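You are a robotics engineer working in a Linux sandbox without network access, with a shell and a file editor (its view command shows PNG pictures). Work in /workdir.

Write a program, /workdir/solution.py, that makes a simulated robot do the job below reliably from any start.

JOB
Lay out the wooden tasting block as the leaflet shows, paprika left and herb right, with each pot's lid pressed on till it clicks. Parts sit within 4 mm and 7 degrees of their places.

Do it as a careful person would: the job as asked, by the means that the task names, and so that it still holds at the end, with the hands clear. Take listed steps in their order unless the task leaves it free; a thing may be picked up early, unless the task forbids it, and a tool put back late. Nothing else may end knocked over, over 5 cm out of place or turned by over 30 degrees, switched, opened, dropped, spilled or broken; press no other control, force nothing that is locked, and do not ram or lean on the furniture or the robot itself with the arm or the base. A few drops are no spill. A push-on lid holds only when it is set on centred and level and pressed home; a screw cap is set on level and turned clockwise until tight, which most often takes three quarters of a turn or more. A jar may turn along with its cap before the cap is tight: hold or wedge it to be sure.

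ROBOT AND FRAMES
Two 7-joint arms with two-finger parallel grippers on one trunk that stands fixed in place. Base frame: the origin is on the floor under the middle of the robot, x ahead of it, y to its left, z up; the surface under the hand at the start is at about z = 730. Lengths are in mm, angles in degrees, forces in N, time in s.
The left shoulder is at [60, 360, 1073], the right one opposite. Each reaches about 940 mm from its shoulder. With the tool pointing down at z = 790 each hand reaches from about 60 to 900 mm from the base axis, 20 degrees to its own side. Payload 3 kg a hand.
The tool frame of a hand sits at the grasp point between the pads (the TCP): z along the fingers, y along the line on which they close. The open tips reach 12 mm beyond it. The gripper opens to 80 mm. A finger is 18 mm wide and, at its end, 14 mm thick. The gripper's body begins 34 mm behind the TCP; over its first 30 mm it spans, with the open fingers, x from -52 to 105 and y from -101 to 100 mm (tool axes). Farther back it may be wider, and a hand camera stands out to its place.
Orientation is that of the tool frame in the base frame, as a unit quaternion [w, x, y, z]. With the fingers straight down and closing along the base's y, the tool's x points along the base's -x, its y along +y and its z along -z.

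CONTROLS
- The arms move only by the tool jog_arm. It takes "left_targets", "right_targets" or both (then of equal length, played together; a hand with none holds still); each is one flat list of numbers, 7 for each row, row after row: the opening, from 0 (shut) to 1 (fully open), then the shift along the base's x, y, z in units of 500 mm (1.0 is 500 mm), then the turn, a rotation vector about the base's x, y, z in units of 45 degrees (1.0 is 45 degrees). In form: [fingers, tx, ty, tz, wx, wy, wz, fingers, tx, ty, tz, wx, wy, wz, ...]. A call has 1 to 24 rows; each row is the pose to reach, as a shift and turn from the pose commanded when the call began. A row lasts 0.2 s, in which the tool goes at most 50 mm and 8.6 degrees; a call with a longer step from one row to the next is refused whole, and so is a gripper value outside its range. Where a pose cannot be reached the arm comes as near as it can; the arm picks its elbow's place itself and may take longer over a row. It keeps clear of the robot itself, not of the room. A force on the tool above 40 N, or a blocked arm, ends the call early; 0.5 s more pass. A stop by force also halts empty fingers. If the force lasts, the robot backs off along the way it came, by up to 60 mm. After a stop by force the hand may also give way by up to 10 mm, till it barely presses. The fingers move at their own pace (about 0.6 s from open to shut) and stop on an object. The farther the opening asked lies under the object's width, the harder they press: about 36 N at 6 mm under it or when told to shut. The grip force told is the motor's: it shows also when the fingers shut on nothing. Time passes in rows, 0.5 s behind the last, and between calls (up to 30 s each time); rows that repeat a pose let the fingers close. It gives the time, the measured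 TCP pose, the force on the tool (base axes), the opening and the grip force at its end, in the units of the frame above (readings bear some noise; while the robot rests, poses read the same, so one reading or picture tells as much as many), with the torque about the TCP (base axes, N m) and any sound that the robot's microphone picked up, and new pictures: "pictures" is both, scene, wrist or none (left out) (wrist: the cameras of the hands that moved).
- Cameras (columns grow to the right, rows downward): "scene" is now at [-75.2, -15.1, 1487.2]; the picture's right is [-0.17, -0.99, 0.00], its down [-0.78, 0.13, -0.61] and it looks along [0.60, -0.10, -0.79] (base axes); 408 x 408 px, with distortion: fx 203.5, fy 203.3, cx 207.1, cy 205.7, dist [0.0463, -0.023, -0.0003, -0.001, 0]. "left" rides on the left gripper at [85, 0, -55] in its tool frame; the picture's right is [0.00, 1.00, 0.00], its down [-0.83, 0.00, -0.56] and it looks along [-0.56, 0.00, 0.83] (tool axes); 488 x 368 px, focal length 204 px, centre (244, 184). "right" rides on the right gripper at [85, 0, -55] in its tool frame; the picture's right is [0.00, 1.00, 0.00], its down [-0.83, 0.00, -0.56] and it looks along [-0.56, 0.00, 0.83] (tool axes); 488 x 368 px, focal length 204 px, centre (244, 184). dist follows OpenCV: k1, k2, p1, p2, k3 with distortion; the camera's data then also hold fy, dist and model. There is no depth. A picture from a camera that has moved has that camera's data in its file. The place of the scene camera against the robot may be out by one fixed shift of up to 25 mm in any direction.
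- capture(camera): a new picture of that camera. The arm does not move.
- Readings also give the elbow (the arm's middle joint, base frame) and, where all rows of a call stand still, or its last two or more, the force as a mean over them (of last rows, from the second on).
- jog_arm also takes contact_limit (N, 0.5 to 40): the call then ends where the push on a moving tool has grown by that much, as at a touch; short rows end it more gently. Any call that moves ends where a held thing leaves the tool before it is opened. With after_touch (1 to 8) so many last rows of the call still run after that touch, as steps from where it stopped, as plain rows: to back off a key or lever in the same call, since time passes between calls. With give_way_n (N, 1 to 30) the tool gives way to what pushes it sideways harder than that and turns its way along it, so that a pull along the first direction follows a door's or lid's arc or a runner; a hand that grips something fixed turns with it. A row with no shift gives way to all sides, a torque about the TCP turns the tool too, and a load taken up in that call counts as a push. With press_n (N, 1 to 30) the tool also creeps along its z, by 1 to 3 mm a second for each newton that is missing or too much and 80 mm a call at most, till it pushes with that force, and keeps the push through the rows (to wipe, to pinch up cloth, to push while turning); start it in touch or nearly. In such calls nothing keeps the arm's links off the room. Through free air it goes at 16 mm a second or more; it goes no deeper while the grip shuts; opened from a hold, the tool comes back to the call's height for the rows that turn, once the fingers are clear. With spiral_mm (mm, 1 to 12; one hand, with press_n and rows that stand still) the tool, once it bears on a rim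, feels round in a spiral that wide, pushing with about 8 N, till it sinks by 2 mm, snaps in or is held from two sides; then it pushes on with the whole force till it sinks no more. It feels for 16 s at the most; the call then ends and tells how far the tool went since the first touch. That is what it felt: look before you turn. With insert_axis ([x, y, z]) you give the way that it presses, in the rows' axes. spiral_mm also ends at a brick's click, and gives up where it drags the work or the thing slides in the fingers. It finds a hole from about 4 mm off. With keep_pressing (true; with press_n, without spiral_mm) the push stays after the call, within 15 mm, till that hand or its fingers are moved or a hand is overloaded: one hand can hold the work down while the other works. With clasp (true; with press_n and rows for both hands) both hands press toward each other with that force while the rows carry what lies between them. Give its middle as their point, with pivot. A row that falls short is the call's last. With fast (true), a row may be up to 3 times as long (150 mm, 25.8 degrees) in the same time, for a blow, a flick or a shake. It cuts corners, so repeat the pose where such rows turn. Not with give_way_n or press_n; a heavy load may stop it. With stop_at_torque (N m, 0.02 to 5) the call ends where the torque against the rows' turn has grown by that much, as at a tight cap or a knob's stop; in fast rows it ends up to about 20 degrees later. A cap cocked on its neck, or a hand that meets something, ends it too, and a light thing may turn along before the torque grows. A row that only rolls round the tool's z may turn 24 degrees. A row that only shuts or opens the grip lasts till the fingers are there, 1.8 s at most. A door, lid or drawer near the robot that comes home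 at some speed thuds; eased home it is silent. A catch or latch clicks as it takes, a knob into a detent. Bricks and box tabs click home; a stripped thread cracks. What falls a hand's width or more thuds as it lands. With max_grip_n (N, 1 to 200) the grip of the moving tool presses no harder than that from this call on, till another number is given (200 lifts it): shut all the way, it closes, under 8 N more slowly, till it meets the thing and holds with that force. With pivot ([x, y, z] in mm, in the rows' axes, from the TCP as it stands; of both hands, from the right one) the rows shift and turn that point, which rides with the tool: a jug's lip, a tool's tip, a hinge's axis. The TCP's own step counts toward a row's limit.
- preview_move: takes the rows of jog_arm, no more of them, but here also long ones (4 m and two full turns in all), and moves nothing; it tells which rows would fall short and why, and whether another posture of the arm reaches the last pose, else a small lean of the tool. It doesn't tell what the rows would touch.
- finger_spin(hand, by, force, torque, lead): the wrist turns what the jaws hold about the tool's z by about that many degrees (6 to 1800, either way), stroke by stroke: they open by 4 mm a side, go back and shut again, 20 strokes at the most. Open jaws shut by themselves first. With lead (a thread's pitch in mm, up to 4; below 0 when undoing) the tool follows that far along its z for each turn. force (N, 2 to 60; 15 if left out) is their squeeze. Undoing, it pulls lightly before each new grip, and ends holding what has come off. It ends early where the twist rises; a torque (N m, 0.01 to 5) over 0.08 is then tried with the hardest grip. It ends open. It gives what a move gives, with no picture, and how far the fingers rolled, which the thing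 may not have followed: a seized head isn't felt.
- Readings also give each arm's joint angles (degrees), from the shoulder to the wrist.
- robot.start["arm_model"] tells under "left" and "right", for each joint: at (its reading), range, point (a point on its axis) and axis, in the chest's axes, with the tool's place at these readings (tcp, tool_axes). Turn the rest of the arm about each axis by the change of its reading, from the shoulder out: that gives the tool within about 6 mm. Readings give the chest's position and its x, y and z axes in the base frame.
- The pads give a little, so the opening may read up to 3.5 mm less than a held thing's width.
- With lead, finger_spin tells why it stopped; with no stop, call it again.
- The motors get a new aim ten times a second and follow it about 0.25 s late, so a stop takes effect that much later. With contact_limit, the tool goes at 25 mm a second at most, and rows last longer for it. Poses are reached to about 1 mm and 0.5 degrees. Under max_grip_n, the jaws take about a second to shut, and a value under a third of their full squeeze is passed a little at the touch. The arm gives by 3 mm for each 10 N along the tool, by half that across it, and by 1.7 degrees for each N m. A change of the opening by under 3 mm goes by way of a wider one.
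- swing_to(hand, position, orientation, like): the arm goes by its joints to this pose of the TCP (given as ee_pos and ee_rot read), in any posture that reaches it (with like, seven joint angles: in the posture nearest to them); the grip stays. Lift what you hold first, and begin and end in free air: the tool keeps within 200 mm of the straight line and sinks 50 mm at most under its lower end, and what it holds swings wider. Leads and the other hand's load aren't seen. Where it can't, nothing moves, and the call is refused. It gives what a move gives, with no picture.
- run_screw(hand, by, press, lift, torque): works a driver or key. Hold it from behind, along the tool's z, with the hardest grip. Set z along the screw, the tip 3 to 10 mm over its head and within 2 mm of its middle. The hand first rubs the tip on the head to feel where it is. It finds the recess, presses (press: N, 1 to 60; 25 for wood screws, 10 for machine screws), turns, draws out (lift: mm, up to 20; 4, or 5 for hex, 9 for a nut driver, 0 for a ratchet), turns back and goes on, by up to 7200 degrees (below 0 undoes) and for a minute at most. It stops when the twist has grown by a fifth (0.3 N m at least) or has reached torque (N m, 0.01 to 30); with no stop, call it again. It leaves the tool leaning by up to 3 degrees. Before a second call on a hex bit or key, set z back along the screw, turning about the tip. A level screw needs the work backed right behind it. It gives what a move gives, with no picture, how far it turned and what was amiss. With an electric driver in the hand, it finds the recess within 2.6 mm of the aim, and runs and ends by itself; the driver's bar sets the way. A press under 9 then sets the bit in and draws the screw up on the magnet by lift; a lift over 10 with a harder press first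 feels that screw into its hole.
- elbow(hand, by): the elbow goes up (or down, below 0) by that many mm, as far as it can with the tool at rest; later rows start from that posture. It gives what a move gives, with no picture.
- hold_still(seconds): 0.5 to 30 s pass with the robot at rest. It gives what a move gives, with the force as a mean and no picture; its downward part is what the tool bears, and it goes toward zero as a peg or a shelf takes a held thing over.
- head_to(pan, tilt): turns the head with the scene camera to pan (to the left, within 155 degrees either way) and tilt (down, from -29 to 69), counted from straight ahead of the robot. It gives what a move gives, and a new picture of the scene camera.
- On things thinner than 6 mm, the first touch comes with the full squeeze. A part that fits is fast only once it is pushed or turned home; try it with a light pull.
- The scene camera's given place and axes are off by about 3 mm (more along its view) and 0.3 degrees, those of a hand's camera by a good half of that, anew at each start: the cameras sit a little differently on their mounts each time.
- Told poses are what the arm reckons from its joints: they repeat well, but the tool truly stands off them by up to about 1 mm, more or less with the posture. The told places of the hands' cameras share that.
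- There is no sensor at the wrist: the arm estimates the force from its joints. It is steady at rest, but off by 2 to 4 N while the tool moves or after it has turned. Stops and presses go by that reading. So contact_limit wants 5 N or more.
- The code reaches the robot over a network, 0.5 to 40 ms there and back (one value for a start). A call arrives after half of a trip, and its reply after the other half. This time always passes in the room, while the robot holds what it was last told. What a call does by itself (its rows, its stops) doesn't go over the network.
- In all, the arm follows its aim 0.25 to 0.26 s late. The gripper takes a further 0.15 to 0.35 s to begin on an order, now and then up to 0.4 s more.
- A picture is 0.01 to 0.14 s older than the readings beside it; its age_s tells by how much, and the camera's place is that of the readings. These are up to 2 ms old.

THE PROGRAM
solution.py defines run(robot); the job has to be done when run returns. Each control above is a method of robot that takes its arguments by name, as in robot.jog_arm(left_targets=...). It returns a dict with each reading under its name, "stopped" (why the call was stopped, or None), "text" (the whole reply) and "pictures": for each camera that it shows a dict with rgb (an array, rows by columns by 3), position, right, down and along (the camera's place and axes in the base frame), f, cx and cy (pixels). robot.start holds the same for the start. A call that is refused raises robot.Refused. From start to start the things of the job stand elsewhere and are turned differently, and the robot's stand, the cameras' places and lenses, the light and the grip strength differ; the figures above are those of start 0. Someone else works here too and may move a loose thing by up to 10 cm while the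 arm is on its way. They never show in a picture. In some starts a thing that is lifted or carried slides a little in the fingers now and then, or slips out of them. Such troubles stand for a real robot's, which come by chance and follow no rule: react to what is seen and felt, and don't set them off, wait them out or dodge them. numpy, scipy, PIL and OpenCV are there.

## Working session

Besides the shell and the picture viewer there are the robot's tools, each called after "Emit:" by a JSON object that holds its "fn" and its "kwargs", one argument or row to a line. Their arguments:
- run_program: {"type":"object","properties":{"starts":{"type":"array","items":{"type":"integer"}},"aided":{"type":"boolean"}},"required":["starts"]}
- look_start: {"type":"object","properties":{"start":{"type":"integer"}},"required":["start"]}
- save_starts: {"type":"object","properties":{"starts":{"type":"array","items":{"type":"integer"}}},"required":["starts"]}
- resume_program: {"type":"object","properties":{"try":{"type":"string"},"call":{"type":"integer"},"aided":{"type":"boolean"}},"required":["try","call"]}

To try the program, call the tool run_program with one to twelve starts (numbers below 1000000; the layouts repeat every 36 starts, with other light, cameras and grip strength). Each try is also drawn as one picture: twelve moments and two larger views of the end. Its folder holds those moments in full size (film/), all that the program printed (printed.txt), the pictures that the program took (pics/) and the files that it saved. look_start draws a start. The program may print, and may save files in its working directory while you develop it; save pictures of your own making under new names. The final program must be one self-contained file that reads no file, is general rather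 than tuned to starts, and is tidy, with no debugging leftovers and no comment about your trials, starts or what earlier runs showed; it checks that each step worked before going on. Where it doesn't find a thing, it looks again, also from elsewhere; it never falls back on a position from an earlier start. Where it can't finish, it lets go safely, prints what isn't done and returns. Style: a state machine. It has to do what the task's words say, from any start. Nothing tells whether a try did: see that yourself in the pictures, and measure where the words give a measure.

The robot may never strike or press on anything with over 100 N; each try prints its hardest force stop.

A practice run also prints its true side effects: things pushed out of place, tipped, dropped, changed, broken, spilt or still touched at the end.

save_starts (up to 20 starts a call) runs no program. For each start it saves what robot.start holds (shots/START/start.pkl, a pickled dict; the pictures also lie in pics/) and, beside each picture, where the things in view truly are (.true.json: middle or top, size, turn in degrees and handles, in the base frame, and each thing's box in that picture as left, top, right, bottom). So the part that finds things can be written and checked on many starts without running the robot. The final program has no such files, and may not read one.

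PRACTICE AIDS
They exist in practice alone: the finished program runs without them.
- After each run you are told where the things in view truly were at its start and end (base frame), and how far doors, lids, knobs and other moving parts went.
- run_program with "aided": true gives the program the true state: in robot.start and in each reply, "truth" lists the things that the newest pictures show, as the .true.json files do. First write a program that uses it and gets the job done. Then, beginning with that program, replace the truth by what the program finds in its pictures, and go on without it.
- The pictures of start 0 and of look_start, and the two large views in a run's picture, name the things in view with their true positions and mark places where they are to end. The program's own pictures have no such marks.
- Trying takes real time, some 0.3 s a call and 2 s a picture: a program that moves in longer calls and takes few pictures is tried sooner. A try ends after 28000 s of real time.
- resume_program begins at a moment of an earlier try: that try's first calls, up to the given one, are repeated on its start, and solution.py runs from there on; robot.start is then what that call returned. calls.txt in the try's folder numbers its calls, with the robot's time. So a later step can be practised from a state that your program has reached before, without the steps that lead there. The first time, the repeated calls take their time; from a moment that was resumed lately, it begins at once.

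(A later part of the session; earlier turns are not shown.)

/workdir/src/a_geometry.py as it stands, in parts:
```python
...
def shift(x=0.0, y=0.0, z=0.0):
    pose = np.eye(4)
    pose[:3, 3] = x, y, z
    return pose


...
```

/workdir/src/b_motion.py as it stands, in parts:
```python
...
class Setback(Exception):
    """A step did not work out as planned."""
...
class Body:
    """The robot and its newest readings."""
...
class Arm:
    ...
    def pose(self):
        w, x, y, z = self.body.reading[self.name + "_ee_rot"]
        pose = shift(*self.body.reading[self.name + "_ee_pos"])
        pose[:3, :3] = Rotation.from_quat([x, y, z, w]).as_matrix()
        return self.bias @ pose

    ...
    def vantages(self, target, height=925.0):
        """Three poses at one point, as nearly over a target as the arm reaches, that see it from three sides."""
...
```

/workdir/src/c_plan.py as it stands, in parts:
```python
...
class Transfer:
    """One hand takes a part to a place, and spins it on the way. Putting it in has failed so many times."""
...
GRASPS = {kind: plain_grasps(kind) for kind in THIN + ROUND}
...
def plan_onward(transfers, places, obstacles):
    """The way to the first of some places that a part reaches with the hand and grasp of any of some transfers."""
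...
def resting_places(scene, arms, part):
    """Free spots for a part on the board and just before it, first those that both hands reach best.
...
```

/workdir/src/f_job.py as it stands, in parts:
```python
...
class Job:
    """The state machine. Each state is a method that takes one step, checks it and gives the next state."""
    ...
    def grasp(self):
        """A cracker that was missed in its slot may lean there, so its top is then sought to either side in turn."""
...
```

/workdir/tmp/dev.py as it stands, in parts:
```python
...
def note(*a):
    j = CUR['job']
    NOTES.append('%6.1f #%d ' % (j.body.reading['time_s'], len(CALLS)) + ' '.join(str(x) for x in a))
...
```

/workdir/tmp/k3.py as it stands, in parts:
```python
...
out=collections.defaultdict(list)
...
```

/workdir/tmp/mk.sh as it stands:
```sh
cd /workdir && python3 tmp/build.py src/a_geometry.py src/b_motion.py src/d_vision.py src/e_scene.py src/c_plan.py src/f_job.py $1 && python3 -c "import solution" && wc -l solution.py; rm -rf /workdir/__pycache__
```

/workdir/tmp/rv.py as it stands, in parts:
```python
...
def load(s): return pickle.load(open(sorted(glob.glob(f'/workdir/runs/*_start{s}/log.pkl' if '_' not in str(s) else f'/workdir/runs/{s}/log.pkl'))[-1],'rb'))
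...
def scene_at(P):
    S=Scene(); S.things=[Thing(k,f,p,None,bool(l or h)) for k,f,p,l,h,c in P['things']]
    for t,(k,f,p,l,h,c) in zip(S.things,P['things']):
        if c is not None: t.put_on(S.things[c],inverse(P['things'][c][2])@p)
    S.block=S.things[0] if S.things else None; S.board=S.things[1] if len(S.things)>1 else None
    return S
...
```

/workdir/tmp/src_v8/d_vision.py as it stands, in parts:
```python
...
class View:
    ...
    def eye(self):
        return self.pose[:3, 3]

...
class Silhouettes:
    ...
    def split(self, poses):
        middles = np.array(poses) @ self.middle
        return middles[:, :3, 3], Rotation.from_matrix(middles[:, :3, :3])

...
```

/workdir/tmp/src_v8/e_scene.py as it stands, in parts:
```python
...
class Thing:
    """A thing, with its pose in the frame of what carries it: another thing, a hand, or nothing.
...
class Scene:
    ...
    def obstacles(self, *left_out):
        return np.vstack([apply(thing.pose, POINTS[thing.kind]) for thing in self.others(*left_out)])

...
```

```bash
cd /workdir/tmp; python3 - <<'EOF'
from rv import *
st=pickle.load(open(glob.glob('/workdir/shots/*/start.pkl')[0],'rb'))
B=Body(NS(start=st)); arms=list(B.arms.values())
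for run in ('046_start287','046_start303','046_start312','046_start316','045_start305'):
    L=load(run)
    for key in ('carry paprika sign','carry spoon'):
        P=next(P for P in L if P['tag']==key); S=scene_at(P)
        part=Thing(key.split()[-1],'paprika',np.eye(4))
        R=resting_places(S,arms,part); out=[]
        for a in arms:
            t=plan_onward([Transfer(0,a,part,None,GRASPS[part.kind][0])],R,S.obstacles())
            out.append(t.place.pose[:3,3].round())
        print(run,key,S.block.pose[:2,3].round(),out)
bad=0
for a in arms:
    for x in range(340,1000,60):
        for y in range(-640,420,60):
            try: a.vantages(shift(x,y,740))
            except Setback: bad+=1; print(a.name,x,y,end=';')
print('bad',bad)
EOF
cat > sd_tail.py <<'EOF'
_ins = Job.insert
_n = Counter()
def _forced(self):
    t = self.transfer; p = t.part
    if p.kind == 'sign' and t.place.carrier.kind == 'block' and not _n[p]:
        _n[p] += 1
        if p.flavour == 'herb':
            t.failures = 2; raise Setback('forced set-down')
        if self.scene.block.pose[0, 3] > 500:
            t.grasp = replace(t.grasp, pose=shift(2.6, 0.9) @ t.grasp.pose); note('  OFFSET')
    return _ins(self)
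Job.insert = _forced
EOF
cat dev.py sd_tail.py > sd.py; cd ..; sh tmp/mk.sh tmp/sd.py
```

```text
046_start287 carry paprika sign [487. -46.] [array([428., 124., 730.]), array([428., 124., 730.])]
046_start287 carry spoon [487. -47.] [array([428., 124., 730.]), array([428., 124., 730.])]
046_start303 carry paprika sign [706. -97.] [array([530., -32., 730.]), array([530., -32., 730.])]
046_start303 carry spoon [707. -97.] [array([530., -32., 730.]), array([530., -32., 730.])]
046_start312 carry paprika sign [ 556. -155.] [array([489.,  50., 730.]), array([489.,  50., 730.])]
046_start312 carry spoon [ 556. -154.] [array([489.,  50., 730.]), array([489.,  50., 730.])]
046_start316 carry paprika sign [ 604. -120.] [array([535.,  49., 730.]), array([535.,  49., 730.])]
046_start316 carry spoon [ 604. -119.] [array([535.,  49., 730.]), array([535.,  49., 730.])]
045_start305 carry paprika sign [ 722. -133.] [array([484., -50., 730.]), array([484., -50., 730.])]
045_start305 carry spoon [ 722. -134.] [array([484., -50., 730.]), array([484., -50., 730.])]
bad 0
2278 solution.py
```

Emit:
{"fn": "run_program", "kwargs": {
  "starts": [359,331,336,327,312,320],
  "aided": true
}}

```text
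start 359: the program ran to its end; ended at 829 s after 588 calls; force stops 0; side effects: none; picture: runs/050_start359/film.png
truly, at the start (base frame, mm): tasting block middle [486.0, -46.0, 752.0], turned -175.0 degrees; paprika cracker middle [541.0, -276.0, 777.0], turned -93.0 degrees; paprika cracker middle [566.0, 195.0, 777.0], turned -93.0 degrees; paprika cracker middle [538.0, -332.0, 777.0], turned -93.0 degrees; paprika dip pot middle [692.0, 66.0, 759.0], turned -114.0 degrees; tasting spoon middle [542.0, 90.0, 785.0], turned -93.0 degrees; paprika sign middle [553.0, -378.0, 776.0], turned -93.0 degrees; herb cracker middle [568.0, 223.0, 777.0], turned -93.0 degrees; herb cracker middle [539.0, -304.0, 777.0], turned -93.0 degrees; herb cracker middle [565.0, 167.0, 777.0], turned -93.0 degrees; herb dip pot middle [733.0, -245.0, 759.0], turned 6.0 degrees; tasting spoon middle [515.0, -409.0, 785.0], turned -93.0 degrees; herb sign middle [580.0, 121.0, 776.0], turned -93.0 degrees; orange pot lid middle [743.0, -332.0, 746.0], turned 5.0 degrees; green pot lid middle [666.0, 161.0, 746.0], turned 146.0 degrees; slotted holder middle [564.0, 156.0, 750.0], turned -93.0 degrees
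truly, at the end (base frame, mm): tasting block middle [486.0, -46.0, 752.0], turned -175.0 degrees; paprika cracker middle [562.0, -73.0, 779.0], turned -175.0 degrees; paprika cracker middle [511.0, -78.0, 779.0], turned -175.0 degrees; paprika cracker middle [536.0, -77.0, 779.0], turned -175.0 degrees; tasting spoon middle [586.0, 2.0, 787.0], turned -175.0 degrees; paprika sign middle [596.0, -71.0, 778.0], turned -175.0 degrees; herb cracker middle [466.0, -83.0, 779.0], turned -175.0 degrees; herb cracker middle [441.0, -86.0, 779.0], turned -175.0 degrees; herb cracker middle [415.0, -87.0, 779.0], turned -175.0 degrees; herb sign middle [381.0, -90.0, 778.0], turned -175.0 degrees; orange pot lid middle [528.0, -4.0, 783.0], turned 70.0 degrees; green pot lid middle [438.0, -12.0, 783.0], turned 108.0 degrees; slotted holder middle [537.0, -343.0, 750.0], turned -93.0 degrees; red cloth middle [640.0, -614.0, 735.0], its own corners [[775.0, -543.0, 731.0], [768.0, -689.0, 731.0], [517.0, -714.0, 731.0], [510.0, -578.0, 731.0]], 56% lying open; cream cloth middle [657.0, 400.0, 739.0], its own corners [[534.0, 305.0, 731.0], [541.0, 456.0, 731.0], [779.0, 501.0, 731.0], [778.0, 340.0, 731.0]], 43% lying open; slotted holder middle [564.0, 156.0, 750.0], turned -93.0 degrees
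INSERT: forced set-down
Done: every part is in its place, and both lids clicked.

start 331: the program ran to its end; ended at 753 s after 523 calls; force stops 0; side effects: none; picture: runs/050_start331/film.png
truly, at the start (base frame, mm): tasting block middle [541.0, -113.0, 752.0], turned 72.0 degrees; paprika cracker middle [558.0, -298.0, 777.0], turned -92.0 degrees; paprika cracker middle [571.0, 174.0, 777.0], turned -92.0 degrees; paprika cracker middle [556.0, -354.0, 777.0], turned -92.0 degrees; paprika dip pot middle [714.0, 20.0, 759.0], turned -20.0 degrees; tasting spoon middle [550.0, 68.0, 785.0], turned -92.0 degrees; paprika sign middle [573.0, -400.0, 776.0], turned -92.0 degrees; herb cracker middle [572.0, 202.0, 777.0], turned -92.0 degrees; herb cracker middle [557.0, -326.0, 777.0], turned -92.0 degrees; herb cracker middle [570.0, 146.0, 777.0], turned -92.0 degrees; herb dip pot middle [689.0, -294.0, 759.0], turned -171.0 degrees; tasting spoon middle [536.0, -432.0, 785.0], turned -92.0 degrees; herb sign middle [587.0, 100.0, 776.0], turned -92.0 degrees; orange pot lid middle [700.0, -376.0, 746.0], turned 142.0 degrees; green pot lid middle [736.0, 214.0, 746.0], turned -39.0 degrees; slotted holder middle [570.0, 135.0, 750.0], turned -92.0 degrees
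truly, at the end (base frame, mm): tasting block middle [541.0, -113.0, 752.0], turned 72.0 degrees; paprika cracker middle [502.0, -123.0, 779.0], turned 72.0 degrees; paprika cracker middle [485.0, -172.0, 779.0], turned 72.0 degrees; paprika cracker middle [494.0, -148.0, 779.0], turned 72.0 degrees; paprika dip pot middle [564.0, -167.0, 765.0], turned -24.0 degrees; tasting spoon middle [544.0, -223.0, 787.0], turned 72.0 degrees; paprika sign middle [474.0, -203.0, 778.0], turned 72.0 degrees; herb cracker middle [516.0, -82.0, 779.0], turned 72.0 degrees; herb cracker middle [524.0, -57.0, 779.0], turned 72.0 degrees; herb cracker middle [533.0, -32.0, 779.0], turned 72.0 degrees; tasting spoon middle [609.0, -26.0, 787.0], turned 72.0 degrees; herb sign middle [542.0, 2.0, 778.0], turned 72.0 degrees; orange pot lid middle [564.0, -167.0, 783.0], turned 134.0 degrees; green pot lid middle [592.0, -83.0, 783.0], turned -51.0 degrees; slotted holder middle [556.0, -365.0, 750.0], turned -92.0 degrees; red cloth middle [639.0, -614.0, 735.0], its own corners [[774.0, -544.0, 731.0], [767.0, -689.0, 731.0], [517.0, -715.0, 731.0], [509.0, -578.0, 731.0]], 56% lying open
INSERT: forced set-down
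Done: every part is in its place, and both lids clicked.

start 336: the program ran to its end; ended at 910 s after 607 calls; force stops 0; side effects: none; picture: runs/050_start336/film.png
truly, at the start (base frame, mm): tasting block middle [755.0, -110.0, 752.0], turned -90.0 degrees; paprika cracker middle [725.0, -293.0, 777.0], turned -90.0 degrees; paprika cracker middle [725.0, 179.0, 777.0], turned -90.0 degrees; paprika cracker middle [725.0, -349.0, 777.0], turned -90.0 degrees; paprika dip pot middle [878.0, 56.0, 759.0], turned -140.0 degrees; tasting spoon middle [707.0, 73.0, 785.0], turned -90.0 degrees; paprika sign middle [743.0, -394.0, 776.0], turned -90.0 degrees; herb cracker middle [725.0, 207.0, 777.0], turned -90.0 degrees; herb cracker middle [725.0, -321.0, 777.0], turned -90.0 degrees; herb cracker middle [725.0, 151.0, 777.0], turned -90.0 degrees; herb dip pot middle [894.0, -247.0, 759.0], turned 11.0 degrees; tasting spoon middle [707.0, -427.0, 785.0], turned -90.0 degrees; herb sign middle [743.0, 106.0, 776.0], turned -90.0 degrees; orange pot lid middle [909.0, -400.0, 746.0], turned 25.0 degrees; green pot lid middle [832.0, 160.0, 746.0], turned -48.0 degrees; slotted holder middle [725.0, 140.0, 750.0], turned -90.0 degrees
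truly, at the end (base frame, mm): tasting block middle [755.0, -110.0, 752.0], turned -90.0 degrees; paprika cracker middle [790.0, -88.0, 779.0], turned -90.0 degrees; paprika cracker middle [790.0, -36.0, 779.0], turned -90.0 degrees; paprika cracker middle [790.0, -63.0, 779.0], turned -90.0 degrees; paprika dip pot middle [717.0, -64.0, 765.0], turned -116.0 degrees; tasting spoon middle [717.0, -6.0, 787.0], turned -90.0 degrees; paprika sign middle [790.0, -2.0, 778.0], turned -90.0 degrees; herb cracker middle [789.0, -183.0, 779.0], turned -90.0 degrees; herb cracker middle [790.0, -131.0, 779.0], turned -90.0 degrees; herb cracker middle [790.0, -156.0, 780.0], turned -90.0 degrees; herb dip pot middle [718.0, -156.0, 765.0], turned 6.0 degrees; tasting spoon middle [717.0, -213.0, 787.0], turned -90.0 degrees; herb sign middle [790.0, -218.0, 778.0], turned -90.0 degrees; orange pot lid middle [717.0, -64.0, 783.0], turned 52.0 degrees; green pot lid middle [718.0, -156.0, 783.0], turned -12.0 degrees; slotted holder middle [725.0, -360.0, 750.0], turned -90.0 degrees
INSERT: forced set-down
GRASP: the right hand was stopped: stopped in row 7 (right hand): the held thing left the tool; the commanded pose is now the measured one
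Done: every part is in its place, and both lids clicked.

start 327: the program ran to its end; ended at 659 s after 466 calls; force stops 0; side effects: none; picture: runs/050_start327/film.png
truly, at the start (base frame, mm): tasting block middle [562.0, -146.0, 752.0], turned 17.0 degrees; paprika cracker middle [565.0, -329.0, 777.0], turned -90.0 degrees; paprika cracker middle [569.0, 143.0, 777.0], turned -90.0 degrees; paprika cracker middle [565.0, -385.0, 777.0], turned -90.0 degrees; paprika dip pot middle [743.0, 38.0, 759.0], turned -103.0 degrees; tasting spoon middle [550.0, 37.0, 785.0], turned -90.0 degrees; paprika sign middle [583.0, -430.0, 776.0], turned -90.0 degrees; herb cracker middle [569.0, 171.0, 777.0], turned -90.0 degrees; herb cracker middle [565.0, -357.0, 777.0], turned -90.0 degrees; herb cracker middle [569.0, 115.0, 777.0], turned -90.0 degrees; herb dip pot middle [662.0, -328.0, 759.0], turned -117.0 degrees; tasting spoon middle [546.0, -462.0, 785.0], turned -90.0 degrees; herb sign middle [586.0, 70.0, 776.0], turned -90.0 degrees; orange pot lid middle [776.0, -461.0, 746.0], turned -165.0 degrees; green pot lid middle [769.0, 158.0, 746.0], turned 97.0 degrees; slotted holder middle [565.0, -396.0, 750.0], turned -90.0 degrees
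truly, at the end (base frame, mm): tasting block middle [562.0, -146.0, 752.0], turned 17.0 degrees; paprika cracker middle [531.0, -119.0, 779.0], turned 17.0 degrees; paprika cracker middle [481.0, -136.0, 779.0], turned 17.0 degrees; paprika cracker middle [505.0, -127.0, 779.0], turned 17.0 degrees; paprika dip pot middle [530.0, -197.0, 765.0], turned -143.0 degrees; tasting spoon middle [474.0, -213.0, 787.0], turned 17.0 degrees; paprika sign middle [449.0, -144.0, 778.0], turned 17.0 degrees; herb cracker middle [573.0, -107.0, 779.0], turned 17.0 degrees; herb cracker middle [597.0, -99.0, 779.0], turned 17.0 degrees; herb cracker middle [623.0, -91.0, 779.0], turned 17.0 degrees; herb dip pot middle [617.0, -169.0, 765.0], turned -176.0 degrees; tasting spoon middle [673.0, -151.0, 787.0], turned 17.0 degrees; orange pot lid middle [530.0, -197.0, 783.0], turned -77.0 degrees; green pot lid middle [617.0, -169.0, 783.0], turned 54.0 degrees; slotted holder middle [565.0, -396.0, 750.0], turned -90.0 degrees; red cloth middle [640.0, -664.0, 735.0], its own corners [[775.0, -593.0, 731.0], [768.0, -739.0, 731.0], [517.0, -764.0, 731.0], [510.0, -628.0, 731.0]], 56% lying open
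INSERT: forced set-down
Done: every part is in its place, and both lids clicked.

start 312: the program ran to its end; ended at 1104 s after 781 calls; force stops 0; side effects: none; picture: runs/050_start312/film.png
truly, at the start (base frame, mm): tasting block middle [555.0, -155.0, 752.0], turned 5.0 degrees; paprika cracker middle [625.0, -343.0, 777.0], turned -90.0 degrees; paprika cracker middle [625.0, 129.0, 777.0], turned -90.0 degrees; paprika cracker middle [625.0, -399.0, 777.0], turned -90.0 degrees; paprika dip pot middle [742.0, -60.0, 759.0], turned -64.0 degrees; tasting spoon middle [607.0, 23.0, 785.0], turned -90.0 degrees; paprika sign middle [643.0, -444.0, 776.0], turned -90.0 degrees; herb cracker middle [625.0, 157.0, 777.0], turned -90.0 degrees; herb cracker middle [625.0, -371.0, 777.0], turned -90.0 degrees; herb cracker middle [625.0, 101.0, 777.0], turned -90.0 degrees; herb dip pot middle [715.0, -339.0, 759.0], turned -14.0 degrees; tasting spoon middle [607.0, -477.0, 785.0], turned -90.0 degrees; herb sign middle [643.0, 56.0, 776.0], turned -90.0 degrees; orange pot lid middle [805.0, -389.0, 746.0], turned -152.0 degrees; green pot lid middle [737.0, 79.0, 746.0], turned 85.0 degrees; slotted holder middle [625.0, 90.0, 750.0], turned -90.0 degrees
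truly, at the end (base frame, mm): tasting block middle [555.0, -155.0, 752.0], turned 5.0 degrees; paprika cracker middle [531.0, -122.0, 779.0], turned 5.0 degrees; paprika cracker middle [478.0, -127.0, 779.0], turned 5.0 degrees; paprika cracker middle [504.0, -125.0, 779.0], turned 5.0 degrees; paprika dip pot middle [514.0, -196.0, 765.0], turned -142.0 degrees; tasting spoon middle [455.0, -203.0, 787.0], turned 6.0 degrees; paprika sign middle [445.0, -129.0, 778.0], turned 5.0 degrees; herb cracker middle [575.0, -118.0, 779.0], turned 5.0 degrees; herb cracker middle [601.0, -116.0, 779.0], turned 5.0 degrees; herb cracker middle [627.0, -113.0, 779.0], turned 5.0 degrees; herb dip pot middle [604.0, -189.0, 765.0], turned -86.0 degrees; tasting spoon middle [663.0, -183.0, 787.0], turned 5.0 degrees; herb sign middle [659.0, -111.0, 778.0], turned 5.0 degrees; orange pot lid middle [514.0, -196.0, 783.0], turned -69.0 degrees; green pot lid middle [604.0, -189.0, 783.0], turned 47.0 degrees; slotted holder middle [625.0, -410.0, 750.0], turned -90.0 degrees
INSERT: forced set-down
Done: every part is in its place, and both lids clicked.

start 320: the program ran to its end; ended at 685 s after 473 calls; force stops 0; side effects: none; picture: runs/050_start320/film.png
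truly, at the start (base frame, mm): tasting block middle [658.0, -169.0, 752.0], turned -177.0 degrees; paprika cracker middle [612.0, -353.0, 777.0], turned -91.0 degrees; paprika cracker middle [619.0, 119.0, 777.0], turned -91.0 degrees; paprika cracker middle [611.0, -409.0, 777.0], turned -91.0 degrees; paprika dip pot middle [799.0, -37.0, 759.0], turned 168.0 degrees; tasting spoon middle [599.0, 13.0, 785.0], turned -91.0 degrees; paprika sign middle [629.0, -455.0, 776.0], turned -91.0 degrees; herb cracker middle [619.0, 147.0, 777.0], turned -91.0 degrees; herb cracker middle [612.0, -381.0, 777.0], turned -91.0 degrees; herb cracker middle [618.0, 91.0, 777.0], turned -91.0 degrees; herb dip pot middle [802.0, -453.0, 759.0], turned 85.0 degrees; tasting spoon middle [592.0, -487.0, 785.0], turned -91.0 degrees; herb sign middle [636.0, 45.0, 776.0], turned -91.0 degrees; orange pot lid middle [767.0, -520.0, 746.0], turned -84.0 degrees; green pot lid middle [760.0, 43.0, 746.0], turned -104.0 degrees; slotted holder middle [618.0, 80.0, 750.0], turned -91.0 degrees
truly, at the end (base frame, mm): tasting block middle [658.0, -169.0, 752.0], turned -177.0 degrees; paprika cracker middle [681.0, -204.0, 779.0], turned -177.0 degrees; paprika cracker middle [733.0, -202.0, 779.0], turned -177.0 degrees; paprika cracker middle [708.0, -202.0, 779.0], turned -177.0 degrees; paprika dip pot middle [701.0, -130.0, 765.0], turned 59.0 degrees; tasting spoon middle [760.0, -126.0, 787.0], turned -177.0 degrees; paprika sign middle [767.0, -199.0, 778.0], turned -177.0 degrees; herb cracker middle [637.0, -206.0, 779.0], turned -177.0 degrees; herb cracker middle [614.0, -208.0, 780.0], turned -177.0 degrees; herb cracker middle [586.0, -209.0, 779.0], turned -177.0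 degrees; herb dip pot middle [611.0, -134.0, 765.0], turned -171.0 degrees; tasting spoon middle [552.0, -137.0, 787.0], turned -177.0 degrees; herb sign middle [552.0, -210.0, 778.0], turned -177.0 degrees; orange pot lid middle [701.0, -130.0, 783.0], turned 9.0 degrees; green pot lid middle [611.0, -134.0, 783.0], turned -152.0 degrees; slotted holder middle [611.0, -421.0, 750.0], turned -91.0 degrees
INSERT: forced set-down
Done: every part is in its place, and both lids clicked.
```

```bash
cd /workdir; for s in 359 331 336 327 312 320; do echo "== $s"; awk '/INSERT PAPRIKA SIGN/{f=1} /APPROACH PAPRIKA POT/{f=0} f' runs/050_start$s/notes.txt | grep -v -E "fit |confirm|silhouette" | sed -E 's/^ *[0-9.]+ #[0-9]+ +//; s/ pic [0-9]+//; s/ (PAPRIKA|HERB) SIGN//; s/ op [0-9.]+//; s/touch [0-9]+ left/t/' | cut -c1-70 | tr '\n' ';' | cut -c1-1100; echo; awk '/ INSPECT/{f=1} f' runs/050_start$s/notes.txt | grep -E "SIGHT|lean|STRAIGHTEN|CENTRE" | sed -E 's/^ *[0-9.]+ #[0-9]+ +//; s/ pic [0-9]+//; s/lean (paprika|herb) cracker [-0-9.]+//; s/lean spoon [-0-9.]+/sp/; s/true //' | tr '\n' ';' | cut -c1-1000; echo; done
```

```text
== 359
INSERT;t 17.6;t 17.6;t 17.7;t -0.3;RELEASE;CHOOSE;plan herb sign right cost 3 tilt -0 from (579.6 121.8 744.0 y-93.0 l0.;APPROACH;GRASP;held;CARRY;RECOVER;DIVERT;SET_DOWN;t -0.2;CHOOSE;SEEK;herb sign (424.1 126.3 731.0 y-141.6 l0.7) ;CHOOSE;plan herb sign left cost 3 tilt 0 from (424.1 126.3 731.0 y-141.6 l0.7;APPROACH;GRASP;held;CARRY;INSERT;t -1.2;RELEASE;CHOOSE;PUSH_HOME;t 0.2;CHOOSE;plan paprika pot left cost 8 tilt -0 from (692.0 67.0 740.0 y0.0 l0.0);

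SIGHT; -7.5 [7]; -7.5 [7]; -4.5 [4]; -5.0 [7]; -6.0 [6]; -6.5 [5];sp [0 0] [0];sp [0 0] [0];STRAIGHTEN;STRAIGHTEN;STRAIGHTEN;STRAIGHTEN;STRAIGHTEN;STRAIGHTEN;SIGHT; -7.5 [6]; -6.0 [5]; 0.0 [0]; -1.0 [0]; 0.5 [0]; -1.0 [0];sp [0 0] [0];sp [0 0] [0];STRAIGHTEN;STRAIGHTEN;SIGHT; 0.0 [0]; 0.0 [0]; 0.0 [0]; -1.0 [0]; 0.5 [0]; -1.0 [0];sp [0 0] [0];sp [0 0] [0];

== 331
INSERT;t 18.1;t 18.3;t 18.1;t 0.4;RELEASE;CHOOSE;plan herb sign left cost 8 tilt -0 from (588.2 100.0 744.0 y-91.4 l0.0;APPROACH;GRASP;held;CARRY;RECOVER;DIVERT;SET_DOWN;t -0.3;CHOOSE;SEEK;herb sign (433.8 100.8 731.1 y-34.7 l0.5) ;CHOOSE;plan herb sign left cost 2 tilt -0 from (433.8 100.8 731.1 y-34.7 l0.5;APPROACH;GRASP;held;CARRY;INSERT;t 19.2;t 19.5;t 1.4;RELEASE;CHOOSE;PUSH_HOME;t 0.3;CHOOSE;plan paprika pot left cost 5 tilt -0 from (714.4 20.4 740.0 y0.0 l0.0);

SIGHT; 0.0 [0]; -0.5 [0]; 5.0 [5]; 0.0 [0]; -0.5 [0]; -0.5 [0];sp [0 0] [0];sp [-1  1] [0];STRAIGHTEN;SIGHT; 0.0 [0]; -0.5 [0]; -0.5 [0]; 0.0 [0]; -0.5 [0]; -0.5 [0];sp [0 0] [0];sp [-1  1] [0];

== 336
INSERT;t 17.9;t 17.9;t 17.8;t -0.0;RELEASE;CHOOSE;plan herb sign right cost 60 tilt 23 from (743.5 106.5 744.0 y-89.9 l0;APPROACH;GRASP;held;CARRY;RECOVER;DIVERT;SET_DOWN;t -0.1;CHOOSE;SEEK;herb sign (586.9 33.2 733.5 y-142.0 l88.4) ;CHOOSE;plan herb sign right cost 65 tilt 0 from (586.9 33.2 733.5 y-142.0 l88;APPROACH;GRASP;HEARD thud;STOPPED stopped in row 7 (right hand): the held thing left the tool; t;SETBACK the right hand was stopped: stopped in row 7 (right hand): the;RECOVER;CHOOSE;SEEK;herb sign (591.1 29.7 734.1 y-140.8 l87.9) ;CHOOSE;plan herb sign right cost 65 tilt 0 from (591.1 29.7 734.1 y-140.8 l87;APPROACH;GRASP;held;OFFER;TAKE_OVER;taken left True [ 0.  0. 56.] 13.3 F [-1.1, 3.0, -1.1];WITHDRAW;DIVERT;plan herb sign left cost 3 tilt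 11 from (520.1 -0.1 969.9 y178.2 l34.9;CARRY;INSERT;t 1.6;RELEASE;CHOOSE;plan herb sign right cost 56 tilt 16 from (742.1 106.5 744.0 y-89.7 l0;APPROACH;GRASP;held;CARRY;INSERT;t 0.1;RELEASE;CHOOSE;PUSH_HOME;t 0.4;CHOOSE;plan paprika pot left cost 80 tilt -46 from (878.6 58.5 740.0 y0.0 l0.;

SIGHT; 0.0 [0]; 0.5 [0]; -0.5 [0]; 1.5 [0]; -2.0 [0]; -2.0 [3];sp [ 0 -1] [0];sp [0 0] [0];

== 327
INSERT;t 17.9;t 18.0;t 17.8;t -0.1;RELEASE;CHOOSE;plan herb sign left cost 7 tilt -0 from (586.6 69.3 744.0 y-90.5 l0.0);APPROACH;GRASP;held;CARRY;RECOVER;DIVERT;SET_DOWN;t 0.2;CHOOSE;SEEK;herb sign (432.6 -6.8 730.1 y-44.9 l1.0) ;CHOOSE;plan herb sign left cost 1 tilt 1 from (432.6 -6.8 730.1 y-44.9 l1.0) ;APPROACH;GRASP;held;CARRY;INSERT;t 0.8;RELEASE;CHOOSE;PUSH_HOME;t 0.4;CHOOSE;plan paprika pot left cost 5 tilt -0 from (744.0 37.4 740.0 y0.0 l0.0);

SIGHT; 0.0 [0]; 0.5 [0]; 0.0 [0]; 1.5 [0]; -0.5 [0]; 0.0 [0];sp [0 0] [0];sp [-1 -1] [0];

== 312
INSERT;t 11.6;t 11.2;t 11.4;t 11.3;t 11.4;t 11.4;t 11.5;t -1.7;RELEASE;CHOOSE;plan herb sign right cost 6 tilt -0 from (643.3 57.2 744.0 y-89.5 l0.0;APPROACH;GRASP;held;CARRY;RECOVER;DIVERT;SET_DOWN;t 0.5;CHOOSE;SEEK;herb sign (488.9 51.8 730.6 y-136.2 l1.1) ;CHOOSE;plan herb sign left cost 3 tilt -0 from (488.9 51.8 730.6 y-136.2 l1.1;APPROACH;GRASP;held;CARRY;INSERT;t 0.7;RELEASE;CHOOSE;PUSH_HOME;t 0.2;CHOOSE;plan paprika pot right cost 11 tilt -0 from (741.4 -58.1 740.0 y0.0 l0;

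SIGHT; 0.5 [0]; -7.0 [7]; -7.0 [7]; 0.5 [0]; -6.0 [7]; 0.0 [0];sp [0 0] [0];sp [0 0] [0];STRAIGHTEN;STRAIGHTEN;STRAIGHTEN;SIGHT; -6.5 [7]; -6.5 [7]; 0.0 [0]; 1.0 [0]; 0.0 [0]; 0.5 [0];sp [0 0] [0];sp [-6  1] [6];STRAIGHTEN;STRAIGHTEN;CENTRE;SIGHT; -0.5 [0]; 0.5 [0]; -0.5 [0]; -4.0 [6]; -6.0 [7]; -5.5 [7];sp [0 0] [0];sp [-1  0] [0];STRAIGHTEN;STRAIGHTEN;SIGHT; -1.0 [0]; 0.5 [0]; -0.5 [0]; -4.5 [6]; 0.0 [0]; 0.5 [0];sp [0 0] [0];sp [-1  0] [0];STRAIGHTEN;SIGHT; -0.5 [0]; 0.5 [0]; -0.5 [0]; 2.0 [0]; 0.0 [0]; 0.5 [0];sp [0 0] [0];sp [-1  0] [0];

== 320
INSERT;t 18.2;t 18.2;t 18.4;t 18.0;t 18.1;t 18.1;t 18.2;t 0.0;RELEASE;CHOOSE;plan herb sign right cost 3 tilt 0 from (635.4 45.0 744.0 y-90.8 l0.0);APPROACH;GRASP;held;CARRY;RECOVER;DIVERT;SET_DOWN;t -0.2;CHOOSE;SEEK;herb sign (481.9 41.0 729.6 y-135.6 l1.1) ;CHOOSE;plan herb sign right cost 0 tilt 1 from (481.9 41.0 729.6 y-135.6 l1.1;APPROACH;GRASP;held;CARRY;INSERT;t -0.6;RELEASE;CHOOSE;PUSH_HOME;t 0.0;CHOOSE;plan paprika pot right cost 23 tilt 8 from (799.2 -36.9 740.0 y0.0 l0.;

SIGHT; 0.0 [0]; 0.0 [0]; 0.0 [0]; -3.5 [4]; 1.5 [0]; -1.0 [0];sp [-1  0] [0];sp [0 0] [0];
```

```bash
cd /workdir && cat tmp/mk.sh && ls src && grep -n "visits\[" src/*.py
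```

```text
cd /workdir && python3 tmp/build.py src/a_geometry.py src/b_motion.py src/d_vision.py src/e_scene.py src/c_plan.py src/f_job.py $1 && python3 -c "import solution" && wc -l solution.py; rm -rf /workdir/__pycache__
a_geometry.py
b_motion.py
c_plan.py
d_vision.py
e_scene.py
f_job.py
src/f_job.py:63:            self.visits[state] += 1
src/f_job.py:68:                state = State.RECOVER if self.visits[State.RECOVER] < MOST_SETBACKS + 5 else State.DONE
src/f_job.py:144:        if self.visits[State.SURVEY] > 2 * len(SURVEYS):
src/f_job.py:146:        self.views = self.look_over_table(self.visits[State.SURVEY] - 1)
src/f_job.py:235:        if not thing.lost and self.visits[State.SEEK] <= MOST_SETBACKS:
src/f_job.py:458:            return State.WAKE if self.visits[State.RECOVER] < 4 else State.FINISH
src/f_job.py:471:        if self.visits[State.RECOVER] > MOST_SETBACKS:
src/f_job.py:477:        if self.visits[State.INSPECT] > 3 + self.visits[State.SIGHT]:
src/f_job.py:501:        return self.next_righting() if self.leaning and self.visits[State.SIGHT] < 6 else State.FINISH
```

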